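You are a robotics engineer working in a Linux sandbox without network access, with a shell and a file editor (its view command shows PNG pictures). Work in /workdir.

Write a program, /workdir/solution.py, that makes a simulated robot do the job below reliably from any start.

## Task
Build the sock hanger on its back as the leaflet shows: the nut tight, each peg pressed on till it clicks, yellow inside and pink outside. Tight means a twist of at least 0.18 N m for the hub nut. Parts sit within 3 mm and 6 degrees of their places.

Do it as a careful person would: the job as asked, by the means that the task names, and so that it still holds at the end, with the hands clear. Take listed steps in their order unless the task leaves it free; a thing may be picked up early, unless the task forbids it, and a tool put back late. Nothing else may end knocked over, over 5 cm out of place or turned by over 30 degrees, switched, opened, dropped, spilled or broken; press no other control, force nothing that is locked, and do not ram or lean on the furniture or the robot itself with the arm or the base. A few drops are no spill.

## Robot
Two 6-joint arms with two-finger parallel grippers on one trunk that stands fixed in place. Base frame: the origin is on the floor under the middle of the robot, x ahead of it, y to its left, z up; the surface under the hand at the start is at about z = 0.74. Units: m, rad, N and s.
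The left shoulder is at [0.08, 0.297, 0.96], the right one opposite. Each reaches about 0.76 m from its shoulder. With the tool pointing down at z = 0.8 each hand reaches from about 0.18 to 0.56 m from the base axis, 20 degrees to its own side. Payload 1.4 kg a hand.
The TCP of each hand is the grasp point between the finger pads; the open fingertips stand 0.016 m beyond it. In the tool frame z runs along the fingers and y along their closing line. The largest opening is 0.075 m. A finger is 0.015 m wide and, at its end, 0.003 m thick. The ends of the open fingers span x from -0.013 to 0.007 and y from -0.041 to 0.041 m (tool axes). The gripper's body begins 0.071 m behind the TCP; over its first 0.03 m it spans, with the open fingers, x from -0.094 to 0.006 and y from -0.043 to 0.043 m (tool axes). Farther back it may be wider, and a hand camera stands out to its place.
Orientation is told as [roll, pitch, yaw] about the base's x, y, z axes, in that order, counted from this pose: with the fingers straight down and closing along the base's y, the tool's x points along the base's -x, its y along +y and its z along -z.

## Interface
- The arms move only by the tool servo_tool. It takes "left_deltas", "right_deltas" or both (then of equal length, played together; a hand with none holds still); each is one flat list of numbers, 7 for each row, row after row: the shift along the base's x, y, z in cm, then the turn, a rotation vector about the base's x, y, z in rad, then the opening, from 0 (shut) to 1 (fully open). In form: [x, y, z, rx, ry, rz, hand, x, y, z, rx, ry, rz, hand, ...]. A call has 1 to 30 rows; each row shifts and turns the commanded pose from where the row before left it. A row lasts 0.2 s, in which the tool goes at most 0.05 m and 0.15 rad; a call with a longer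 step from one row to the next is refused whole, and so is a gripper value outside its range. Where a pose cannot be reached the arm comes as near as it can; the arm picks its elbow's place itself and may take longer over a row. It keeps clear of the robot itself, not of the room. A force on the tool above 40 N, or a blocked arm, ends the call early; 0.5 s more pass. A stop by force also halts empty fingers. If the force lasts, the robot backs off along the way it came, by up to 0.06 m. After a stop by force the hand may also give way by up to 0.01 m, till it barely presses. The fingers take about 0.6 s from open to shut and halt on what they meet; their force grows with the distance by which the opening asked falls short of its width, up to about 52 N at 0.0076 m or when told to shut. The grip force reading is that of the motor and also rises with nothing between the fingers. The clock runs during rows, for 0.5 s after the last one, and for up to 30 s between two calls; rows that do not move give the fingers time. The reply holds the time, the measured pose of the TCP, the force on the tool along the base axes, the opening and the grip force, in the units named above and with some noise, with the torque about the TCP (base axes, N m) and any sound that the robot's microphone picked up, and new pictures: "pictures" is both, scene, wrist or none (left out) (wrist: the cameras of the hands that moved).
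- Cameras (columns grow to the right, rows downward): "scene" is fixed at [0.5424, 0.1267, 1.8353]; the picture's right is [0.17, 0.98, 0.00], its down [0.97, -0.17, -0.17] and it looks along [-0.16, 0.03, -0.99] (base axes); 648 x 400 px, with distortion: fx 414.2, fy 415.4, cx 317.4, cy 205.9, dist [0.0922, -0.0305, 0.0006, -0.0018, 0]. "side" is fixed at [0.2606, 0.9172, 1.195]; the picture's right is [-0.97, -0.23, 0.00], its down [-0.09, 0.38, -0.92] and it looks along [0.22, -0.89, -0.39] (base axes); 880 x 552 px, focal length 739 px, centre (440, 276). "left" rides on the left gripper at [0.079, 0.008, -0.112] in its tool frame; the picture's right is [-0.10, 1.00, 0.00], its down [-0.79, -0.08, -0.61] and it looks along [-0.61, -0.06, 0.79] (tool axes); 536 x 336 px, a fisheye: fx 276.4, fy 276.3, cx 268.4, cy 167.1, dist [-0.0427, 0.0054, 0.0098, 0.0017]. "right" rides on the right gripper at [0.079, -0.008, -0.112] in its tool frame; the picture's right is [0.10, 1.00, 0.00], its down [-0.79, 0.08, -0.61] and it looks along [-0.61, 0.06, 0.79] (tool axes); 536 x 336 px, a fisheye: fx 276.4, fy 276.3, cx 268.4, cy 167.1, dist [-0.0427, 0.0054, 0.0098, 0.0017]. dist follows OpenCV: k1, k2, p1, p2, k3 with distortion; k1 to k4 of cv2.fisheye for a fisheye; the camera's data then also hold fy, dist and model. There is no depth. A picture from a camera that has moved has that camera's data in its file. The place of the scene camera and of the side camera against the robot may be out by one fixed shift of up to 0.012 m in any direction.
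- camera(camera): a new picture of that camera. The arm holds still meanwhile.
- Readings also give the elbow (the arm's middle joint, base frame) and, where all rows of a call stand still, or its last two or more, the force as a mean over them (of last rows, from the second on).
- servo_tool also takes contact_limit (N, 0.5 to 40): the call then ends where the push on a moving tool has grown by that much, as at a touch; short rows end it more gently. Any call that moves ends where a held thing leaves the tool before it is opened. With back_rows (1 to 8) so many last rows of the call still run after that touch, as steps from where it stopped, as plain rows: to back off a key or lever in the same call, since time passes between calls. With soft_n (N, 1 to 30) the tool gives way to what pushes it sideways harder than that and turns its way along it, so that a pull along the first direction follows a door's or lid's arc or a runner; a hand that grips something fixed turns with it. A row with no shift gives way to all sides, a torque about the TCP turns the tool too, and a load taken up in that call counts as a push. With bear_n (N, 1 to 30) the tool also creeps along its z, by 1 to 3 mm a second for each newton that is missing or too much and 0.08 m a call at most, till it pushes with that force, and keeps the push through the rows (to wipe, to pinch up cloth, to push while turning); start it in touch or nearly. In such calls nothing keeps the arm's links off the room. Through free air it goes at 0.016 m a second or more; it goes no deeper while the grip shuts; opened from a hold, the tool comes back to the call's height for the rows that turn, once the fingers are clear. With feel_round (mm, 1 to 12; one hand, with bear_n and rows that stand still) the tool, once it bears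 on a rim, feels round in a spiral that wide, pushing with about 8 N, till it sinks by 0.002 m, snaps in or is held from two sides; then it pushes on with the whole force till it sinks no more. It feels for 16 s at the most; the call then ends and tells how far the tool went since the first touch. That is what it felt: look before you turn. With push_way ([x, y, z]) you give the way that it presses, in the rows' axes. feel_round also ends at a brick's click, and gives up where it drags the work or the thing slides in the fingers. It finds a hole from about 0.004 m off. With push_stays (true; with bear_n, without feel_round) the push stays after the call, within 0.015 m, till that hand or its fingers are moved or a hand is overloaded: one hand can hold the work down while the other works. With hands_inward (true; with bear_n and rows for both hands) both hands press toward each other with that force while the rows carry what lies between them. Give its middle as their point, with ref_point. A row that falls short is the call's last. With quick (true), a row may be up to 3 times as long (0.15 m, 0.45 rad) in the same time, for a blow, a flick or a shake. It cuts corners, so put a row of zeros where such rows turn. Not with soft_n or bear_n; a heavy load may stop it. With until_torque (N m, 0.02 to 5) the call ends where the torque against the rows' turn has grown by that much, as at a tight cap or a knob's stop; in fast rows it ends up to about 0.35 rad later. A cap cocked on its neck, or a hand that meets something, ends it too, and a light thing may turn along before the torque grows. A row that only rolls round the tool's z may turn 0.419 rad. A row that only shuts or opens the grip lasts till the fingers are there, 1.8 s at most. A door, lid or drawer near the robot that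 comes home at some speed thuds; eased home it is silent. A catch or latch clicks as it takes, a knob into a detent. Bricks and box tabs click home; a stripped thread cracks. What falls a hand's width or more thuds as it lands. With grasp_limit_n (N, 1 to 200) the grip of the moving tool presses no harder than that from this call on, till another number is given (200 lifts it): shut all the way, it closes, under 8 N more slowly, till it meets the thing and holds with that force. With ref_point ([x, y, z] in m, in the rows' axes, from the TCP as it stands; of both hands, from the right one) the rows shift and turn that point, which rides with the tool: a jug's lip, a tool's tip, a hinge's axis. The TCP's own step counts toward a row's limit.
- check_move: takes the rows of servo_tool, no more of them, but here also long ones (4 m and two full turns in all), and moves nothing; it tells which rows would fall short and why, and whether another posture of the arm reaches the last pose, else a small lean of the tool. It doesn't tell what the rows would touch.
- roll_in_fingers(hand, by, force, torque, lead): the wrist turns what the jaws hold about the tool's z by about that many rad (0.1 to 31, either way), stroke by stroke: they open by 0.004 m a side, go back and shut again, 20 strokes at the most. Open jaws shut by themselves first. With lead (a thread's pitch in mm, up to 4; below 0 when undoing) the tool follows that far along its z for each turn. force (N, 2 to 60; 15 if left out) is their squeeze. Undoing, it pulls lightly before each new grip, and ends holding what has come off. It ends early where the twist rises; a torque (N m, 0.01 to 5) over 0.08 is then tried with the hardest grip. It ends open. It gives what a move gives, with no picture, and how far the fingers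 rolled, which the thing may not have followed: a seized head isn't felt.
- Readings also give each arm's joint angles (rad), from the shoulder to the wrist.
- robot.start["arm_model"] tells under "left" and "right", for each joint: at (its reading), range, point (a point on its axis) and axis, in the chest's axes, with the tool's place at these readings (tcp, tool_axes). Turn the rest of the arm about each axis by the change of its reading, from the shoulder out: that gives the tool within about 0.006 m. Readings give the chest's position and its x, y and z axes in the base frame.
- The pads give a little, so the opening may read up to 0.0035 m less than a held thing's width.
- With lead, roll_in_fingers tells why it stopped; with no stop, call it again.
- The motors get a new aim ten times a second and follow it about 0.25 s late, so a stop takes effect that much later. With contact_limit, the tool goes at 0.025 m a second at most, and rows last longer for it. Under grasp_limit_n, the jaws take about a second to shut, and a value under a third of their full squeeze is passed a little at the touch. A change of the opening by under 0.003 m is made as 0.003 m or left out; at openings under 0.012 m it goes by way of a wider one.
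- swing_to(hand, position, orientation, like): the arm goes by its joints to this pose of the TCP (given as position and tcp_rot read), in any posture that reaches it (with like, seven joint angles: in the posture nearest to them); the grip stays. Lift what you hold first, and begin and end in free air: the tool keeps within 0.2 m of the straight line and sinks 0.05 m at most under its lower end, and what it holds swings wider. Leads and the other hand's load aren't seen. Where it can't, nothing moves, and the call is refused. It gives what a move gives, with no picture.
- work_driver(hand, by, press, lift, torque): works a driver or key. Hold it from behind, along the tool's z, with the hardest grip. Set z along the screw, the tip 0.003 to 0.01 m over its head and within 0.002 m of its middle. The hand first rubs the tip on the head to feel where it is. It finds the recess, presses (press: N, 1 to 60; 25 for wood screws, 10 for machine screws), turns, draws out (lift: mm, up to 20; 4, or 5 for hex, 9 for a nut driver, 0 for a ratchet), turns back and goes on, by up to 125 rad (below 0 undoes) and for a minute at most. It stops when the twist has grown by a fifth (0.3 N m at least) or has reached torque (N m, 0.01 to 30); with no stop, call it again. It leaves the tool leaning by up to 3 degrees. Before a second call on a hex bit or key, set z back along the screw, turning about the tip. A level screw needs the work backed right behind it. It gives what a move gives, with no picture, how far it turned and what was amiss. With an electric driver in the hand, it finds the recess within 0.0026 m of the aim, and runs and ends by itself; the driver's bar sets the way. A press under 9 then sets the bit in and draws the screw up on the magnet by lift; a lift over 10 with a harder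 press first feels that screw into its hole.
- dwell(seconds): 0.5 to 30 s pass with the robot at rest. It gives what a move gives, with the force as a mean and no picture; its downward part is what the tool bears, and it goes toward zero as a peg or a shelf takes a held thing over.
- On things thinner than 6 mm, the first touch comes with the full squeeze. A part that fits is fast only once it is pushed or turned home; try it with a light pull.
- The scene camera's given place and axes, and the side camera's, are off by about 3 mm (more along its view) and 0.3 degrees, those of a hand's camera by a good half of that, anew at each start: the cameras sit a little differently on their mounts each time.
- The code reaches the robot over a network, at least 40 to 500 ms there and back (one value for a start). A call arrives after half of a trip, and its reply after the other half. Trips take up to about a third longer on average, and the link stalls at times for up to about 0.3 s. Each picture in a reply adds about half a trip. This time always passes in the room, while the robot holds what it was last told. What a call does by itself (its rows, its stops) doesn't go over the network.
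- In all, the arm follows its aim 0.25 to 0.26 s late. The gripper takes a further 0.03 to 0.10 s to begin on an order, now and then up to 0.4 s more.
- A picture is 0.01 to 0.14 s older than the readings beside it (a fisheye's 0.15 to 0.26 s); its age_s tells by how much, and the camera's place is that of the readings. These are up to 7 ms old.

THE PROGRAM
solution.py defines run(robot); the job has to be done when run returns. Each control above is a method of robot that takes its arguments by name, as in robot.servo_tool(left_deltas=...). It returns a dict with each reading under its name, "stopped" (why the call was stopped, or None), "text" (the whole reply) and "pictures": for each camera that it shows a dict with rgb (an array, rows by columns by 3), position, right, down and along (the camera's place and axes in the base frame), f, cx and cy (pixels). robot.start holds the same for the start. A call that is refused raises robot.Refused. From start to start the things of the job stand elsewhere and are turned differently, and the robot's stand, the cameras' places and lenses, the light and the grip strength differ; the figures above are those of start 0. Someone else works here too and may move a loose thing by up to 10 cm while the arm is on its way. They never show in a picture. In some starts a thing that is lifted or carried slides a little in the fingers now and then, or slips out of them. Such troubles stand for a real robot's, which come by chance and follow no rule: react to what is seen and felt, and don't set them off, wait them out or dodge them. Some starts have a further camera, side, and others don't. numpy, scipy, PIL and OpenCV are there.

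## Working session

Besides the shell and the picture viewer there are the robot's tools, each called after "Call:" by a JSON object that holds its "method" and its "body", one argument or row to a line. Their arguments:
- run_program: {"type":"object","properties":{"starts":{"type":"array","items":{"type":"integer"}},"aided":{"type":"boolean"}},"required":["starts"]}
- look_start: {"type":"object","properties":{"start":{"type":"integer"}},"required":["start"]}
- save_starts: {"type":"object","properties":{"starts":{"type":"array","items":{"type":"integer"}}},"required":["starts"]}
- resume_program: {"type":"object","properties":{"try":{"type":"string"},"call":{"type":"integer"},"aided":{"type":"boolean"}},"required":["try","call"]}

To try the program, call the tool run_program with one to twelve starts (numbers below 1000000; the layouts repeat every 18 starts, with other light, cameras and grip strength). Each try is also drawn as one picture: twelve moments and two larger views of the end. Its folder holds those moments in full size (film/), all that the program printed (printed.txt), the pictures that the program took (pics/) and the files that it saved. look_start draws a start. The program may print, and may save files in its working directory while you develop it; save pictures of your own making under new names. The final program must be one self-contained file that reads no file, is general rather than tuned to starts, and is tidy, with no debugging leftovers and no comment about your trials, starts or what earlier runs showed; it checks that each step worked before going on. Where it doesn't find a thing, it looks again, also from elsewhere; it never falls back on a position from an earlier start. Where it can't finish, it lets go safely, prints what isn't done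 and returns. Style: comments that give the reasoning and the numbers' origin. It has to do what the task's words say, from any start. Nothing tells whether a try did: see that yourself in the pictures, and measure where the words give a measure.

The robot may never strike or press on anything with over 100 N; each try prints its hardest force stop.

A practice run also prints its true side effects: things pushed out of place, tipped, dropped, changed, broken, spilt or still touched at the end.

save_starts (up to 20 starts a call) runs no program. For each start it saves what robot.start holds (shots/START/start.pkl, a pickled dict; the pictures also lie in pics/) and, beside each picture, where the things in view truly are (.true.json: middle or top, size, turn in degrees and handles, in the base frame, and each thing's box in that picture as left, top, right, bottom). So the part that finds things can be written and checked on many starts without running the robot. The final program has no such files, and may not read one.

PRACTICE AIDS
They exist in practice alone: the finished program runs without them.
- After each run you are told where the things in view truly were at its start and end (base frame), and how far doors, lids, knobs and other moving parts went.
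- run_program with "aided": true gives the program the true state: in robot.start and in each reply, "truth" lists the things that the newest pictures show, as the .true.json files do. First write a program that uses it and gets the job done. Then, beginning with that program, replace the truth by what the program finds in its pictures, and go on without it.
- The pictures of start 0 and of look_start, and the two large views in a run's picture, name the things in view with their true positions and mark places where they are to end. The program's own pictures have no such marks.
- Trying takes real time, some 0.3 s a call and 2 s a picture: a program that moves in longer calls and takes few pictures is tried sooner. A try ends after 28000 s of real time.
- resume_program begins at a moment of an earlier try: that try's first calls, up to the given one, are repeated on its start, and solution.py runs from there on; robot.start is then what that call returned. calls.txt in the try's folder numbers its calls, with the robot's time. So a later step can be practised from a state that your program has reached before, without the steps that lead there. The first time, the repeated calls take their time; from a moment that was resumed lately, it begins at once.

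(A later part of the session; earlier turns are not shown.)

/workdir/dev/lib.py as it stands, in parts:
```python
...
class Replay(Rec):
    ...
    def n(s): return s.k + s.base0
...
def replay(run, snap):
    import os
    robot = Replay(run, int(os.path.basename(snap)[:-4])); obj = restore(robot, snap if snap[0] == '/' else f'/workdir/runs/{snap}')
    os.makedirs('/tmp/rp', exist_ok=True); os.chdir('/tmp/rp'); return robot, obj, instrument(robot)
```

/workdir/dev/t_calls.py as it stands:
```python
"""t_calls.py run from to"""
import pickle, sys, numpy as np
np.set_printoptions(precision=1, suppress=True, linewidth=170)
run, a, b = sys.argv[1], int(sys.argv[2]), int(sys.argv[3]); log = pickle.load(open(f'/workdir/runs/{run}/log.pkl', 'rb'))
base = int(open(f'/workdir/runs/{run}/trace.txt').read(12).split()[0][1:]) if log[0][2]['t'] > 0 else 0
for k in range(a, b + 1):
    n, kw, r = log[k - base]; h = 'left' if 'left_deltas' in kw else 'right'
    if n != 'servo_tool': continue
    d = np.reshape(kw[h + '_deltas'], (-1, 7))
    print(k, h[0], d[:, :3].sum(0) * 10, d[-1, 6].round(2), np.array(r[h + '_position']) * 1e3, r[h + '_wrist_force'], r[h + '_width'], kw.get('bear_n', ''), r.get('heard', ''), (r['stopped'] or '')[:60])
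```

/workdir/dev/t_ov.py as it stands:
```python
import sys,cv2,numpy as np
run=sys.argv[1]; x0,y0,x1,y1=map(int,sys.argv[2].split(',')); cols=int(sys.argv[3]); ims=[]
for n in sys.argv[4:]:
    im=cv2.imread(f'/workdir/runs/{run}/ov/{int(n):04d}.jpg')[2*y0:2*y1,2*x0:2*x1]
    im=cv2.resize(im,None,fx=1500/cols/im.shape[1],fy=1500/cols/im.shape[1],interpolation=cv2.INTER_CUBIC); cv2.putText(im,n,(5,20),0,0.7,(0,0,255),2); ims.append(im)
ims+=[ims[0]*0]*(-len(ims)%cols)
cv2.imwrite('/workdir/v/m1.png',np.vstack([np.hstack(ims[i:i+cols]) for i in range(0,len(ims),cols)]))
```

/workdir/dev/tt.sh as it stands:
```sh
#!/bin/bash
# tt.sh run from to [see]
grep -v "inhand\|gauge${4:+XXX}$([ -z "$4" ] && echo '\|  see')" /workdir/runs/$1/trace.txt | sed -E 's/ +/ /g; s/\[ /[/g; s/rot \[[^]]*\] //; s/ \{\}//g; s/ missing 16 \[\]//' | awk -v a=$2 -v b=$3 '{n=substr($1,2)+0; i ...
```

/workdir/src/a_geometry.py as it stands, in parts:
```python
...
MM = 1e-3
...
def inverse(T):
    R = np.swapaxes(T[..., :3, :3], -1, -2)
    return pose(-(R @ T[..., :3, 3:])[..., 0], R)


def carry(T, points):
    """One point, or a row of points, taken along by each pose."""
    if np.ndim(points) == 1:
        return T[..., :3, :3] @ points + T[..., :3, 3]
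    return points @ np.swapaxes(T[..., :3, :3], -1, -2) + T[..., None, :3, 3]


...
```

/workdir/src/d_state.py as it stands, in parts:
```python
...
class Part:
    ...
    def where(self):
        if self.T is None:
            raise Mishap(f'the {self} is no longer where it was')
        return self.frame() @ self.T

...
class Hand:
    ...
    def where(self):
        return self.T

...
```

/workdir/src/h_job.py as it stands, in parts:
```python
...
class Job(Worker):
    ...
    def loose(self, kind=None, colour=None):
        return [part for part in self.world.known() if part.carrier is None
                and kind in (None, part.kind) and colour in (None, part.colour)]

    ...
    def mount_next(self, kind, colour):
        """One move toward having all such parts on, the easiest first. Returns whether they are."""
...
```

```bash
cd /workdir/dev; bash tt.sh 031_start122 690 730 | cut -c1-190; python t_calls.py 031_start122 706 718; echo; bash tt.sh 031_start121 95 165 | cut -c1-170; python t_calls.py 031_start121 101 106;  python t_calls.py 031_start121 136 141; python t_calls.py 031_start121 147 151
```

```text
[696 t1317] PRESS peg 6 [0.08 -0.07 11.32] -> [-0.24 -0.37 4.84] depth 2.1 f 6.2
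[697 t1320] PRESS peg 19 [-0.24 -0.37 4.84] -> [-0.16 -0.39 -3.15] depth 8.5 f 17.2 {'heard': 'snap'}
[702 t1326] take pink peg right cost 0.4 at [425.38 -337.99 747.11] yaw 92 tilt 0 lean 17 w 14 to [514.43 -135.68 762.98] yaw 142 tilt 0
[714 t1347] MISHAP the right arm was stopped: stopped in row 1 (right hand): the force on the tool passed its limit at 40 N (the readings are from aft
[716 t1350] look_at [0.39 -0.04 0.77] 0.3
[719 t1355] take pink peg right cost 0.6 at [426.23 -337.48 747.12] yaw 90 tilt 1 lean 17 w 11 to [514.76 -135.79 763.01] yaw 142 tilt 0
706 r [0. 0. 0.] 0.38 [ 426.2 -335.8  851.1] [-2.0, -0.5, -0.6] 0.0281   
707 r [  1.7  -0.7 -31.1] 0.38 [ 429.2 -338.7  821.6] [0.3, -0.1, 2.5] 0.0281   
708 r [-1.4  2.2 -1.7] 0.38 [ 426.5 -336.2  818. ] [1.4, -0.2, -1.4] 0.0281   
709 r [ 0.8 -0.2  1.1] 0.38 [ 427.5 -335.9  818.7] [-1.1, 0.6, -1.0] 0.0281   
710 r [ 0.2 -0.4  0.7] 0.38 [ 428.5 -336.2  819.7] [-1.0, -0.3, -0.3] 0.0281   
711 r [0. 0. 0.] 0.38 [ 428.5 -336.2  819.7] [-1.6, 0.5, -0.5] 0.0281   
712 r [ -0.6   0.2 -17.5] 0.38 [ 426.8 -336.3  804. ] [-0.1, -0.6, 1.4] 0.0281   
713 r [ 0.7  0.2 -1.1] 0.38 [ 426.8 -336.4  802.1] [-1.4, 0.2, 0.2] 0.0281   
714 r [0. 0. 0.] 0.0 [ 427.4 -335.4  803. ] [-0.2, 0.4, 2.1] 0.0129   stopped in row 1 (right hand): the force on the tool passed 
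715 r [-0.  0.  0.] 0.33 [ 426.7 -335.8  802.4] [-0.3, 0.6, 1.9] 0.0248   
716 r [-0.  -0.1 40. ] 0.33 [ 427.2 -335.7  841.1] [-0.2, 0.7, -1.1] 0.0248   
717 r [0. 0. 0.] 1.0 [ 427.6 -335.5  841.6] [1.3, 0.0, 0.2] 0.0749   
718 r [-82.5 296.4  91.1] 1.0 [344.5 -39.7 934.1] [-0.3, -0.6, -1.1] 0.0749   

[96 t218] look_at [0.23 0.13 0.76] 0.21
[98 t222] take white arm left cost 2.7 at [290.14 155.94 752.18] yaw -159 tilt 6 lean 9 w 13 to [384.24 81.44 747. ] yaw 162 tilt 0
[106 t243] MISHAP the fingers have come down on something
[107 t244] look_at [0.35 -0.08 0.77] 0.3
[110 t249] look_at [0.24 -0.12 0.76] 0.21
[112 t252] look_at [0.24 -0.12 0.76] 0.21
[114 t256] take white arm left cost 3.0 at [298.62 -138.54 746.93] yaw 166 tilt 0 lean 0 w 13 to [368.95 -62.74 746.96] yaw 44 tilt 0
[130 t286] PRESS arm 6 [0.14 0.39 13.93] -> [1.33 -0.06 -1.12] depth 10.6 f 4.8
[131 t289] PRESS arm 6 [1.33 -0.06 -1.12] -> [1.05 0.03 -1.33] depth 10.4 f 7.8
[135 t294] take white arm left cost 4.0 at [289.41 156.36 753.25] yaw -159 tilt 6 lean 9 w 13 to [358.2 101.18 747. ] yaw 144 tilt 0
[141 t308] MISHAP the fingers have come down on something
[142 t310] look_at [0.35 -0.08 0.77] 0.3
[145 t314] take white arm left cost 4.7 at [289.53 156.33 752.49] yaw -159 tilt 5 lean 9 w 13 to [358.22 101.24 747. ] yaw 144 tilt 0
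[151 t325] MISHAP the fingers have come down on something
[152 t326] look_at [0.35 -0.08 0.77] 0.3
[155 t331] take white arm left cost 5.9 at [289.81 155.99 752.22] yaw -159 tilt 5 lean 9 w 13 to [358.18 101.37 747. ] yaw 144 tilt 0
101 l [0. 0. 0.] 1.0 [255.4 142.6 821.2] [1.8, -0.2, -0.1] 0.0749   
102 l [0. 0. 0.] 0.36 [255.9 142.4 821.3] [0.2, 0.5, -0.9] 0.027   
103 l [ -1.1   0.1 -32.2] 0.36 [254.  142.2 790.2] [-0.6, 1.0, 1.6] 0.027   
104 l [ 0.5  0.2 -0.6] 0.36 [254.1 142.7 789.8] [0.0, 0.1, 0.6] 0.027   
105 l [0. 0. 0.] 0.36 [254.1 142.7 789.8] [-0.8, 0.0, 0.8] 0.027   
106 l [  1.    0.2 -18.7] 0.36 [256.1 143.6 774.9] [-3.8, -0.3, 22.0] 0.027   
136 l [-148.5  173.4   22.5] 1.0 [254.8 142.8 822. ] [1.0, -0.8, 0.3] 0.0749   
137 l [0. 0. 0.] 1.0 [254.7 142.8 822.1] [1.1, -0.6, 0.5] 0.0749   
138 l [0. 0. 0.] 0.36 [255.5 142.7 822. ] [-1.4, 0.0, 0.0] 0.027   
139 l [  0.1   0.6 -32.1] 0.36 [255.4 143.8 790.6] [0.7, -0.2, 0.9] 0.027   
140 l [0. 0. 0.] 0.36 [255.3 143.9 790.6] [0.5, -0.1, 1.8] 0.027   
141 l [ -0.1  -0.7 -18.5] 0.36 [255.  143.8 776.3] [-1.9, 0.1, 18.2] 0.027   
147 l [0. 0. 0.] 1.0 [256.3 144.3 821.3] [1.1, -0.9, -0.9] 0.0749   
148 l [0. 0. 0.] 0.36 [256.4 143.5 821.4] [-0.7, -0.7, 0.0] 0.027   
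149 l [ -0.7  -0.4 -31.4] 0.36 [255.5 143.  790.7] [0.1, -0.7, 1.2] 0.027   
150 l [0. 0. 0.] 0.36 [255.5 143.1 790.2] [0.0, -0.4, 0.9] 0.027   
151 l [ -0.2   0.4 -18.3] 0.36 [255.3 145.3 776.5] [-1.4, -0.8, 19.7] 0.027   
```

```bash
cd /workdir/dev; W=200 bash tt.sh 031_start121 94 175 see | cut -c1-170 | grep -v "^\[1[123]"; python t_ov.py 031_start121 100,0,436,230 3 98 101 105 140 150 155  2>&1 | tail -3
```

```text
[94 t212] see right 2.6s thub:0.9/0.70 warm:0.8/0.83 warm:0.8/0.94 warm:0.5/0.75 wdisc:1.0/0.53 missing 17 []
[94 t212] look_at [0.23 0.13 0.76] 0.21
[96 t218] see right 0.7s warm:0.8/0.81 warm:0.8/0.89 ypeg:1.0/0.80 ppeg:1.0/0.84 ppeg:0.9/0.89 ypeg:0.7/0.78 wdisc:0.2/0.69 thub:0.5/0.75 missing 17 []
[96 t218] look_at [0.23 0.13 0.76] 0.21
[98 t222] see right 0.8s warm:1.0/0.96 ypeg:1.0/0.53 ppeg:1.0/0.86 warm:0.1/0.46 ppeg:0.3/0.86 ypeg:1.0/0.88 warm:0.7/0.69 wdisc:0.1/0.75 rnut:0.9/0.84 missing 17 []
[98 t222] take white arm left cost 2.7 at [290.14 155.94 752.18] yaw -159 tilt 6 lean 9 w 13 to [384.24 81.44 747. ] yaw 162 tilt 0
[101 t236] see left 0.2s ypeg:0.9/0.82 warm:1.0/0.84 ppeg:0.3/0.83 warm:0.8/0.94 thub:0.9/0.80 warm:0.9/0.80 warm:0.2/0.45 missing 17 []
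[105 t241] see left 0.2s ypeg:0.2/0.44 warm:1.0/0.88 warm:0.7/0.92 thub:0.7/0.74 warm:0.4/0.88 missing 17 []
[106 t243] MISHAP the fingers have come down on something
[107 t244] look_at [0.35 -0.08 0.77] 0.3
[140 t306] see left 0.2s ypeg:0.2/0.40 warm:1.0/0.87 warm:0.8/0.93 warm:0.6/0.78 thub:0.6/0.74 warm:0.2/0.82
[141 t308] MISHAP the fingers have come down on something
[142 t310] look_at [0.35 -0.08 0.77] 0.3
[145 t314] see left 0.2s thub:0.8/0.76 warm:0.8/0.78 warm:0.9/0.76 ypeg:1.0/0.90 ppeg:1.0/0.90 ypeg:1.0/0.92 warm:0.5/0.75 warm:0.3/0.92
[145 t314] take white arm left cost 4.7 at [289.53 156.33 752.49] yaw -159 tilt 5 lean 9 w 13 to [358.22 101.24 747. ] yaw 144 tilt 0
[147 t319] see left 0.2s ypeg:0.9/0.86 warm:1.0/0.83 ppeg:0.3/0.92 warm:0.8/0.95 thub:0.9/0.77 warm:0.7/0.80 warm:0.7/0.84
[150 t323] see left 0.2s ypeg:0.2/0.53 warm:1.0/0.87 warm:0.8/0.91 warm:0.6/0.77 thub:0.7/0.70 warm:0.4/0.86
[151 t325] MISHAP the fingers have come down on something
[152 t326] look_at [0.35 -0.08 0.77] 0.3
[155 t331] see left 0.2s thub:0.8/0.78 warm:0.8/0.77 warm:0.8/0.76 ypeg:1.0/0.94 ppeg:1.0/0.95 ypeg:1.0/0.91 warm:0.5/0.75 warm:0.3/0.90
[155 t331] take white arm left cost 5.9 at [289.81 155.99 752.22] yaw -159 tilt 5 lean 9 w 13 to [358.18 101.37 747. ] yaw 144 tilt 0
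[157 t336] see left 0.2s warm:0.8/0.95 ypeg:0.7/0.70 warm:1.0/0.87 ppeg:0.1/0.98 thub:0.8/0.76 warm:0.6/0.77 warm:0.9/0.80
[160 t340] see left 0.8s warm:0.8/0.90 warm:1.0/0.87 thub:0.9/0.70 warm:0.5/0.77 warm:0.8/0.81
[167 t348] put_down white arm [358.18 101.37 747. ] yaw 144 tilt 0
[173 t362] see left 1.3s ypeg:1.0/0.79 ppeg:1.0/0.85 ppeg:1.0/0.78 warm:0.9/0.96 ypeg:1.0/0.89 warm:0.6/0.81 wdisc:0.2/0.58 rnut:1.0/0.90
[173 t362] take white arm left cost 2.0 at [359.3 99.25 746.99] yaw 145 tilt 0 lean 17 w 13 to [330.15 -99.91 746.95] yaw -136 tilt 0
[175 t367] see left 0.7s ypeg:1.0/0.80 ppeg:0.9/0.79 ypeg:1.0/0.83 warm:0.9/0.81 wdisc:0.6/0.66 warm:0.6/0.76 thub:0.4/0.82 warm:0.7/0.93 rnut:0.8/0.89 ppeg:0.3/0.70
```

View /workdir/v/m1.png

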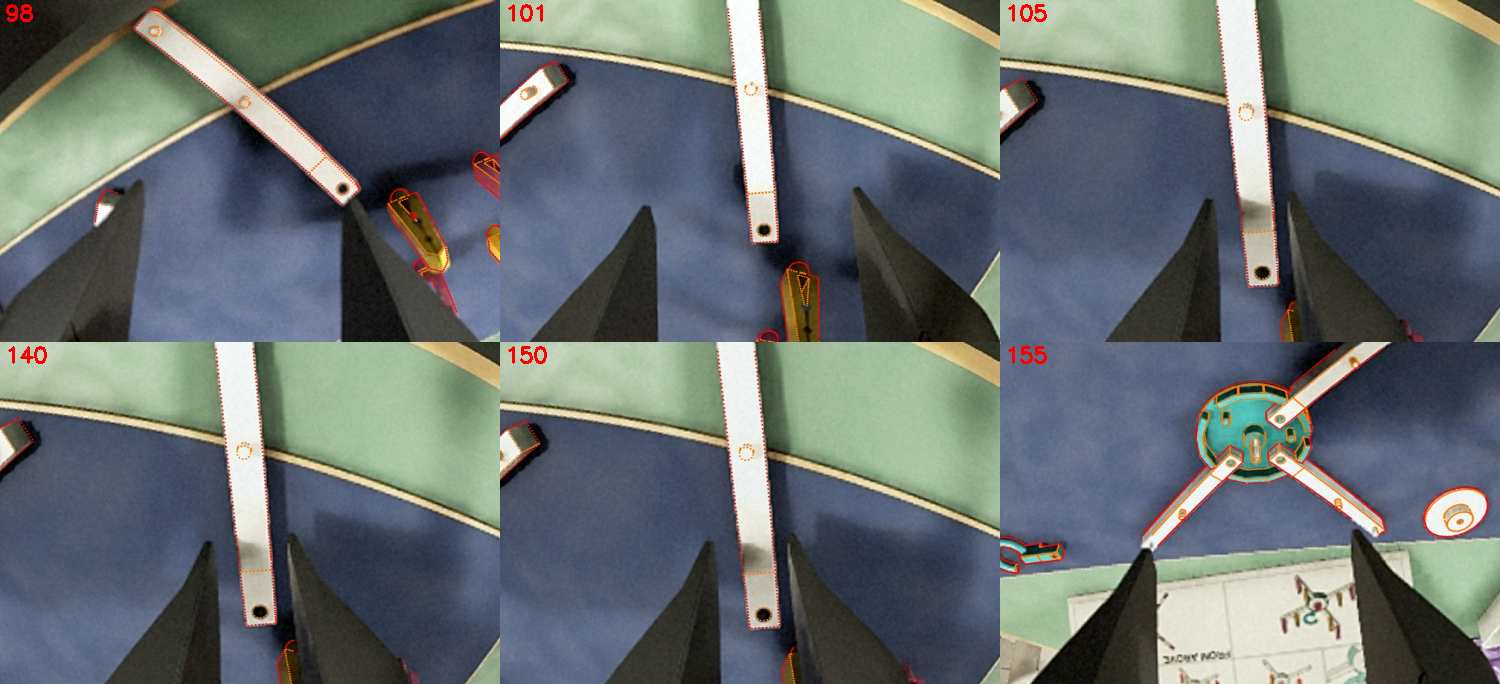

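```bash
cd /workdir/dev; ls ../runs/031_start121/snap | sort -n | tr '\n' ' '; cat > z.py <<'E'
from lib import *
for snap in (94, 135, 145):
    robot, job, say = replay('031_start121', f'031_start121/snap/{snap}.pkl')
    try:
        job.mount_next('arm', 'white')
    except Mishap as m:
        h = job.active; print(robot.n(), m, h.width, 'tcp', h.T[:3,3]/MM)
        for p in job.loose('peg'):
            pts = carry(inverse(h.T) @ p.where(), p.solid.corners[-12:])
            if np.linalg.norm(pts[0]) < 0.13: print(p, (pts / MM).round(0).tolist())
E
python z.py; python - <<'E'
import cv2
im=cv2.imread('/workdir/start0/pics/000_side.png'); print(im.shape)
E
```

```text
20.pkl 38.pkl 43.pkl 70.pkl 94.pkl 110.pkl 135.pkl 145.pkl 155.pkl 173.pkl 200.pkl 237.pkl 261.pkl 292.pkl 481.pkl 502.pkl 536.pkl 552.pkl 587.pkl 601.pkl 628.pkl 659.pkl 687.pkl 724.pkl 738.pkl 777.pkl 796.pkl 801.pkl 808.pkl 815.pkl 832.pkl 865.pkl 106 the fingers have come down on something 0.027 tcp [259.2  145.65 773.06]
yellow peg [[-81.0, 20.0, -14.0], [-79.0, 18.0, -40.0], [-77.0, 14.0, -45.0], [-77.0, 13.0, -45.0], [-75.0, 9.0, -40.0], [-75.0, 7.0, -14.0], [-71.0, 25.0, -14.0], [-69.0, 22.0, -40.0], [-67.0, 18.0, -45.0], [-67.0, 17.0, -45.0], [-65.0, 13.0, -39.0], [-65.0, 11.0, -13.0]]
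pink peg [[-102.0, 77.0, -16.0], [-100.0, 75.0, -42.0], [-98.0, 70.0, -47.0], [-97.0, 69.0, -47.0], [-96.0, 65.0, -42.0], [-96.0, 64.0, -16.0], [-92.0, 81.0, -16.0], [-90.0, 79.0, -42.0], [-88.0, 75.0, -47.0], [-87.0, 74.0, -47.0], [-86.0, 70.0, -41.0], [-86.0, 68.0, -15.0]]
141 the fingers have come down on something 0.027 tcp [257.96 145.46 774.17]
yellow peg [[-82.0, 20.0, -15.0], [-80.0, 18.0, -40.0], [-77.0, 14.0, -45.0], [-77.0, 13.0, -45.0], [-75.0, 9.0, -40.0], [-76.0, 7.0, -14.0], [-72.0, 24.0, -14.0], [-70.0, 23.0, -40.0], [-68.0, 19.0, -45.0], [-67.0, 18.0, -45.0], [-66.0, 13.0, -40.0], [-66.0, 11.0, -14.0]]
pink peg [[-103.0, 77.0, -16.0], [-101.0, 75.0, -41.0], [-98.0, 71.0, -46.0], [-98.0, 70.0, -46.0], [-96.0, 65.0, -41.0], [-97.0, 63.0, -15.0], [-93.0, 81.0, -15.0], [-91.0, 79.0, -41.0], [-89.0, 75.0, -46.0], [-88.0, 74.0, -46.0], [-87.0, 70.0, -41.0], [-87.0, 68.0, -15.0]]
151 the fingers have come down on something 0.027 tcp [258.34 146.89 774.43]
yellow peg [[-81.0, 19.0, -15.0], [-79.0, 16.0, -40.0], [-77.0, 12.0, -45.0], [-76.0, 11.0, -45.0], [-75.0, 7.0, -40.0], [-75.0, 6.0, -14.0], [-71.0, 23.0, -14.0], [-69.0, 21.0, -40.0], [-67.0, 16.0, -45.0], [-66.0, 15.0, -45.0], [-65.0, 11.0, -39.0], [-66.0, 10.0, -13.0]]
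pink peg [[-102.0, 76.0, -18.0], [-99.0, 73.0, -44.0], [-97.0, 69.0, -48.0], [-97.0, 68.0, -48.0], [-95.0, 64.0, -43.0], [-96.0, 62.0, -17.0], [-92.0, 80.0, -17.0], [-89.0, 77.0, -43.0], [-87.0, 73.0, -48.0], [-87.0, 72.0, -48.0], [-85.0, 68.0, -42.0], [-86.0, 67.0, -16.0]]
(552, 880, 3)
```

View /workdir/start0/pics/000_side.png

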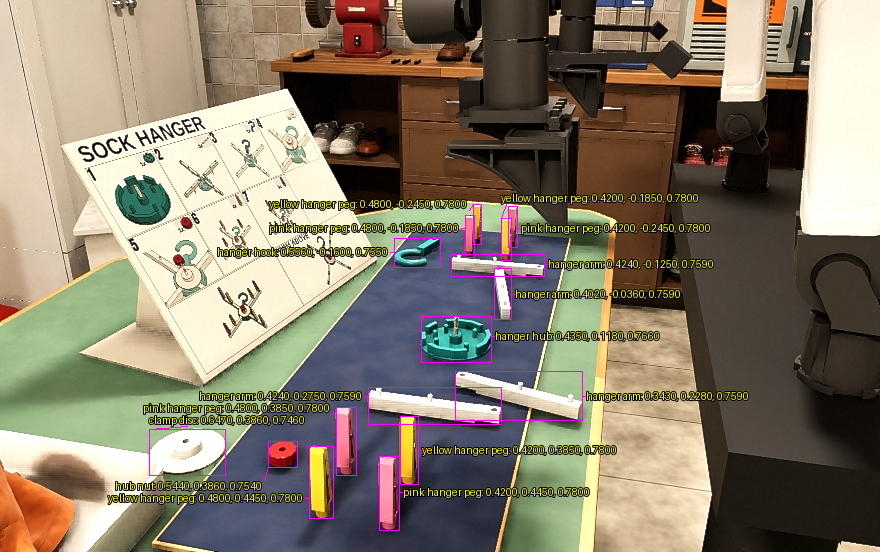

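```bash
cd /workdir/dev; W=170 bash tt.sh 031_start120 205 235 see | cut -c1-150; bash tt.sh 031_start121 536 605 | cut -c1-150; W=150 bash tt.sh 031_start121 724 832 see | cut -c1-130 | grep -v "^\[7[4-7]"; python t_ov.py 031_start121 100,0,436,230 3 796 798 801 805 812 817  2>&1 | tail -3; ls ../runs/031_start121/ov | tail -28 | tr '\n' ' '
```

```text
[205 t403] see right 0.2s thook:1.0/0.70 ppeg:1.0/0.76 ypeg:0.4/0.95 ypeg:1.0/0.67 ppeg:1.0/0.76
[210 t409] see right 1.3s thook:0.6/0.56 ppeg:1.0/0.70 ypeg:0.8/0.95 ypeg:0.8/0.75 ppeg:1.0/0.76
[216 t418] see right 0.2s thook*:0.3/0.39 warm:1.0/0.97 warm:1.0/0.91 thub:0.5/0.61 warm:0.3/0.57 warm:0.1/0.67
[216 t418] MISHAP the teal hook is not clearly seen in the fingers
[217 t420] put_down teal hook [549.11 -204.24 747. ] yaw -87 tilt 0
[223 t432] see right 0.2s ppeg:1.0/0.73 thook:1.0/0.72 ypeg:1.0/0.83 ppeg:1.0/0.87
[223 t432] look_at [0.44 -0.03 0.77] 0.3
[225 t437] see right 0.3s thub:0.8/0.72 warm:0.8/0.77 warm:0.8/0.79 ypeg:1.0/0.75 ppeg:1.0/0.77 ppeg:1.0/0.84 ypeg:1.0/0.90 warm:0.6/0.81 warm:0.5/0.7
[225 t437] take teal hook right cost 1.8 at [549.08 -208.01 747. ] yaw -87 tilt 0 lean 9 w 13 to [442.5 -58.5 746.9] yaw -89 tilt 0
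[227 t443] see right 0.6s ypeg:1.0/0.70 ppeg:1.0/0.82 thook:0.9/0.64 ppeg:1.0/0.77 ypeg:1.0/0.77 warm:0.8/0.80 warm:0.3/0.74 thub:0.1/0.81
[230 t447] see right 1.1s ypeg:1.0/0.70 thook:1.0/0.59 ppeg:1.0/0.75 ppeg:0.9/0.77 ypeg:1.0/0.80 warm:0.3/0.63 warm:0.4/0.67
[536 t1059] take yellow peg right cost 0.3 at [383.64 -445.8 747.02] yaw 95 tilt 0 lean 9 w 11 to [293.63 -153.61 762.92] yaw -129 tilt 0
[547 t1079] MISHAP the yellow peg slipped out
[549 t1082] look_at [0.35 -0.08 0.77] 0.3
[552 t1087] look_at [0.39 -0.43 0.75] 0.27
[554 t1092] take yellow peg right cost 0.3 at [323.19 -385.49 747.1 ] yaw 90 tilt 0 lean 9 w 11 to [293.27 -153.53 762.9 ] yaw -129 tilt 0
[570 t1121] PRESS peg 6 [0.23 -4.19 10.79] -> [0.31 -4.36 9.07] depth -2.1 f 6.3
[575 t1128] PRESS peg 6 [0.02 0.38 12.26] -> [0.56 0.91 6.72] depth 0.4 f 5.4
[581 t1135] PRESS peg 6 [0.23 -0.45 10.85] -> [-0.63 0.17 5.45] depth 1.9 f 3.9
[582 t1138] PRESS peg 19 [-0.63 0.17 5.45] -> [-0.02 0.02 -1.36] depth 6.9 f 15.6 {'heard': 'snap'}
[587 t1144] take yellow peg right cost 0.8 at [383.7 -445.39 746.66] yaw 97 tilt 1 lean 9 w 14 to [421.7 -421.64 747. ] yaw 23 tilt 0
[595 t1158] put_down yellow peg [421.7 -421.64 747. ] yaw 23 tilt 0
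[601 t1171] take yellow peg right cost 0.4 at [422.88 -421.97 747. ] yaw 25 tilt 0 lean 9 w 14 to [428.5 -138.35 762.74] yaw 141 tilt 0
[724 t1358] see right 0.3s ppeg:1.0/0.78 ypeg:1.0/0.80 warm:0.7/0.93 thub:0.6/0.62 wdisc:0.9/0.61 warm:0.5/0.85 ypeg:0.8/0.86 warm
[724 t1358] take pink peg right cost 0.4 at [383.32 -385.22 747.12] yaw 90 tilt 0 lean 9 w 14 to [473.98 -172.39 762.86] yaw 141 t
[726 t1362] see right 0.2s ppeg:1.0/0.84 warm:0.8/0.70 ypeg:1.0/0.85 wdisc:0.5/0.62 warm:0.4/0.84 thub:0.3/0.48 ypeg:0.2/0.90
[729 t1366] see right 0.2s ppeg:1.0/0.70 warm:0.8/0.73 ypeg:1.0/0.81 thub:0.3/0.52 wdisc:0.3/0.73 warm:0.2/0.81
[733 t1372] MISHAP the pink peg slipped out
[735 t1375] look_at [0.36 -0.08 0.77] 0.3
[738 t1380] see right 0.4s ypeg:1.0/0.78 ypeg:1.0/0.69 thub:0.7/0.64 wdisc:1.0/0.75 thook:0.8/0.60 warm:0.6/0.89 ypeg:0.8/0.82 war
[738 t1380] look_at [0.42 -0.34 0.75] 0.27
[780 t1449] see right 0.5s ppeg:1.0/0.52 warm:0.7/0.77 ypeg:0.7/0.87
[780 t1449] take pink peg right cost 2.3 at [392.48 -392.14 752.9 ] yaw 69 tilt 90 lean 90 w 15 to [247.71 -420.83 752.9 ] yaw 151
[782 t1453] see right 0.5s ppeg:1.0/0.55 warm:0.4/0.75
[785 t1457] see right 0.4s ppeg:1.0/0.56 warm:0.1/0.65
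[790 t1463] put_down pink peg [247.71 -420.83 752.9 ] yaw 151 tilt 90
[796 t1476] see right 0.1s ppeg:1.0/0.54
[796 t1476] take pink peg right cost 2.1 at [248.23 -421.26 752.9 ] yaw 151 tilt 90 lean 52 w 14 to [262.01 -478.12 747. ] yaw -5 
[798 t1481] see right 0.3s ppeg:1.0/0.40
[798 t1481] MISHAP the pink peg is not clearly seen
[799 t1483] look_at [0.36 -0.08 0.77] 0.3
[801 t1488] see right 0.3s ypeg:1.0/0.82 ypeg:1.0/0.77 thub:0.7/0.64 wdisc:1.0/0.74 thook:0.8/0.58 warm:0.6/0.87 ypeg:0.7/0.89 war
[801 t1488] look_at [0.26 -0.39 0.75] 0.21
[803 t1493] see right 0.3s ppeg:1.0/0.48 ppeg:0.6/0.86 warm:0.2/0.84
[803 t1493] take pink peg right cost 2.8 at [248.84 -420.91 752.9 ] yaw 151 tilt 90 lean 52 w 14 to [261.99 -478.14 747. ] yaw -5 
[805 t1497] see right 0.3s ppeg:1.0/0.39
[805 t1497] MISHAP the pink peg is not clearly seen
[806 t1499] look_at [0.36 -0.08 0.77] 0.3
[808 t1503] see right 0.3s ypeg:1.0/0.80 ypeg:1.0/0.72 thub:0.7/0.66 wdisc:1.0/0.76 thook:0.8/0.65 warm:0.6/0.89 ypeg:0.7/0.87 war
[808 t1503] look_at [0.27 -0.39 0.75] 0.21
[810 t1508] see right 0.3s ppeg:1.0/0.67 warm:0.6/0.71 ypeg:0.2/0.88
[810 t1508] take pink peg right cost 3.5 at [248.4 -420.68 752.91] yaw 151 tilt 90 lean 52 w 14 to [261.98 -478.14 747. ] yaw -5 t
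[812 t1514] see right 0.3s ppeg:1.0/0.41
[812 t1514] MISHAP the pink peg is not clearly seen
[813 t1516] look_at [0.36 -0.08 0.77] 0.3
[815 t1521] see right 0.3s ypeg:1.0/0.85 ypeg:1.0/0.71 thub:0.7/0.68 wdisc:1.0/0.75 thook:0.8/0.65 warm:0.6/0.86 ypeg:0.7/0.89 war
[815 t1521] look_at [0.26 -0.39 0.75] 0.21
[817 t1526] see right 0.6s ppeg:1.0/0.44 ppeg:1.0/0.86 warm:0.6/0.78 ypeg:1.0/0.86 warm:0.5/0.86 thub:0.5/0.48 ypeg:1.0/0.84 wdisc
[817 t1526] take pink peg right cost 4.0 at [248.96 -419.43 752.9 ] yaw 151 tilt 90 lean 64 w 13 to [337.55 -485.02 747. ] yaw 131
[819 t1533] see right 0.2s ppeg:1.0/0.64
[823 t1538] see right 0.4s ppeg:1.0/0.69
[826 t1542] put_down pink peg [337.55 -485.02 747. ] yaw 131 tilt 0
[832 t1556] see right 0.2s ppeg:1.0/0.74 ppeg:1.0/0.89 ypeg:0.9/0.79
[832 t1556] take pink peg right cost 0.4 at [336.79 -483.15 747. ] yaw 131 tilt 0 lean 9 w 11 to [473.5 -172.99 762.93] yaw 141 ti
0756.jpg 0759.jpg 0767.jpg 0777.jpg 0780.jpg 0782.jpg 0785.jpg 0796.jpg 0798.jpg 0801.jpg 0803.jpg 0805.jpg 0808.jpg 0810.jpg 0812.jpg 0815.jpg 0817.jpg 0819.jpg 0823.jpg 0832.jpg 0834.jpg 0837.jpg 0844.jpg 0847.jpg 0855.jpg 0865.jpg 0867.jpg 0869.jpg 
```

View /workdir/v/m1.png

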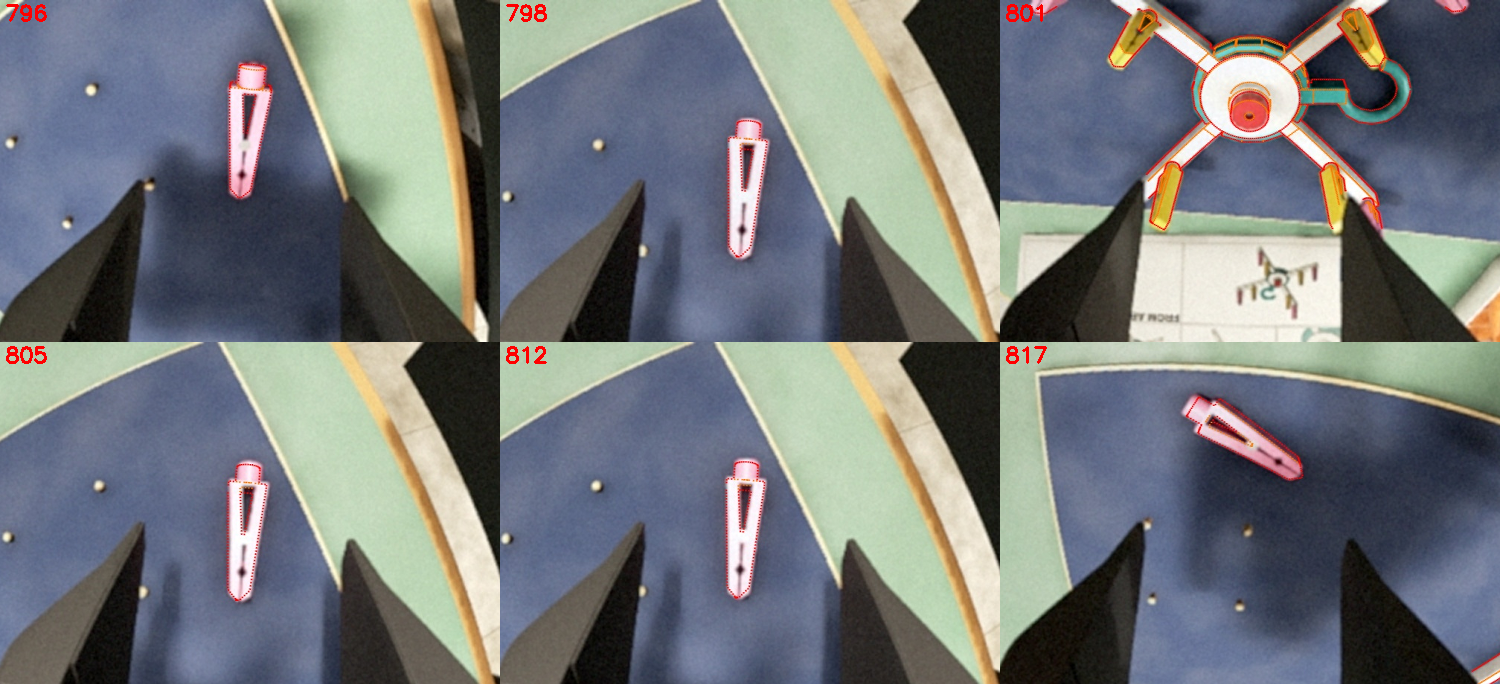

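```bash
cd /workdir/dev; python t_calls.py 031_start121 541 548; python t_calls.py 031_start121 729 734
```

```text
541 r [  0.7   0.4 -30.5] 0.33 [ 385.1 -437.7  821. ] [-1.6, 0.6, 1.3] 0.0252   
542 r [-0.2  0.  -0.8] 0.33 [ 385.1 -437.3  819.5] [0.7, -0.8, -1.3] 0.0252   
543 r [0. 0. 0.] 0.33 [ 385.1 -437.3  819.4] [0.1, -1.1, -0.1] 0.0252   
544 r [ -0.3  -0.4 -17.3] 0.33 [ 384.4 -438.3  802.7] [-0.1, -0.6, 0.8] 0.0252   
545 r [0. 0. 0.] 0.0 [ 384.8 -438.1  802.7] [0.0, 0.4, 0.5] 0.0112   
546 r [ 0.2  0.2 24.9] 0.0 [ 384.1 -437.4  825.3] [-0.5, 0.4, -1.0] 0.0112   
547 r [-55.3 321.2  33.3] 0.0 [ 388.  -427.   898.7] [-0.3, 0.6, -1.1] 0.0   stopped in row 4 (right hand): the held thing left the tool;
548 r [0. 0. 0.] 0.16 [ 388.  -427.4  898.3] [-0.2, 0.1, -0.3] 0.0119   
729 r [0. 0. 0.] 0.38 [ 376.8 -379.5  820. ] [0.4, 1.0, 0.5] 0.0281   
730 r [  0.6  -0.6 -17.9] 0.38 [ 377.7 -380.1  802.4] [0.8, 0.4, 0.8] 0.0281   
731 r [0. 0. 0.] 0.0 [ 378.  -380.1  802.5] [-0.7, 0.7, 3.3] 0.0126   
732 r [ 0.2  0.1 24.8] 0.0 [ 377.2 -380.3  825.2] [-0.5, -0.1, -1.4] 0.0094   
733 r [ 90.5 200.5  33.8] 0.0 [ 414.1 -337.8  847.8] [-2.0, 0.8, 0.6] 0.0   stopped in row 4 (right hand): the held thing left the tool;
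734 r [ 0. -0.  0.] 0.16 [ 414.2 -337.7  847.9] [-1.3, 0.0, -0.1] 0.0119   
```

```bash
cd /workdir/dev; cat > t_stat.py <<'E'
"""t_stat.py prefix: touches per mounting"""
import re, glob, sys, collections
S = collections.defaultdict(list)
for f in sorted(glob.glob(f'/workdir/runs/{sys.argv[1]}*/trace.txt')):
    cur = None
    for l in open(f):
        m = re.search(r'\[(\d+) t\d+\] take (\w+) (\w+) (\w+) cost.*lean (\d+) w (\d+)', l)
        if m: cur = dict(kind=m[3], w=int(m[6]), lean=int(m[5]), n=0, hard=0, at=(f[-13:-10], int(m[1]))); S[m[3], int(m[6]) if m[3] == 'peg' else 0].append(cur)
        m = re.search(r'PRESS \w+ (\d+)', l)
        if m: cur['n' if m[1] == '6' else 'hard'] += 1
for k, v in sorted(S.items()):
    v = [c for c in v if c['n']]
    print(k, len(v), 'touches', sorted(collections.Counter(c['n'] for c in v).items()), 'hard', sorted(collections.Counter(c['hard'] for c in v).items()), [c['at'] for c in v if c['n'] > 4 or c['hard'] > 1])
E
python t_stat.py 031; python t_stat.py 028;  python t_ov.py 031_start120 100,0,436,300 3 205 210 216 | tail -1
```

```text
('arm', 0) 48 touches [(2, 43), (3, 4), (4, 1)] hard [(0, 48)] []
('disc', 0) 12 touches [(2, 11), (3, 1)] hard [(0, 12)] []
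('hook', 0) 12 touches [(2, 9), (3, 3)] hard [(0, 12)] []
('hub', 0) 0 touches [] hard [] []
('nut', 0) 12 touches [(2, 11), (3, 1)] hard [(0, 12)] []
('peg', 11) 37 touches [(2, 24), (3, 9), (4, 4)] hard [(1, 37)] []
('peg', 13) 0 touches [] hard [] []
('peg', 14) 59 touches [(2, 52), (3, 6), (4, 1)] hard [(1, 59)] []
('peg', 15) 0 touches [] hard [] []
('arm', 0) 48 touches [(2, 43), (3, 2), (4, 2), (8, 1)] hard [(0, 48)] [('t12', 141)]
('disc', 0) 12 touches [(2, 12)] hard [(0, 12)] []
('hook', 0) 12 touches [(2, 11), (3, 1)] hard [(0, 12)] []
('hub', 0) 0 touches [] hard [] []
('nut', 0) 12 touches [(2, 11), (3, 1)] hard [(0, 12)] []
('peg', 11) 34 touches [(1, 2), (2, 20), (3, 7), (4, 1), (5, 2), (9, 2)] hard [(0, 6), (1, 28)] [('t13', 496), ('t13', 787), ('t15', 657), ('t15', 758)]
('peg', 14) 58 touches [(2, 47), (3, 7), (4, 3), (5, 1)] hard [(0, 1), (1, 57)] [('t13', 1015)]
```

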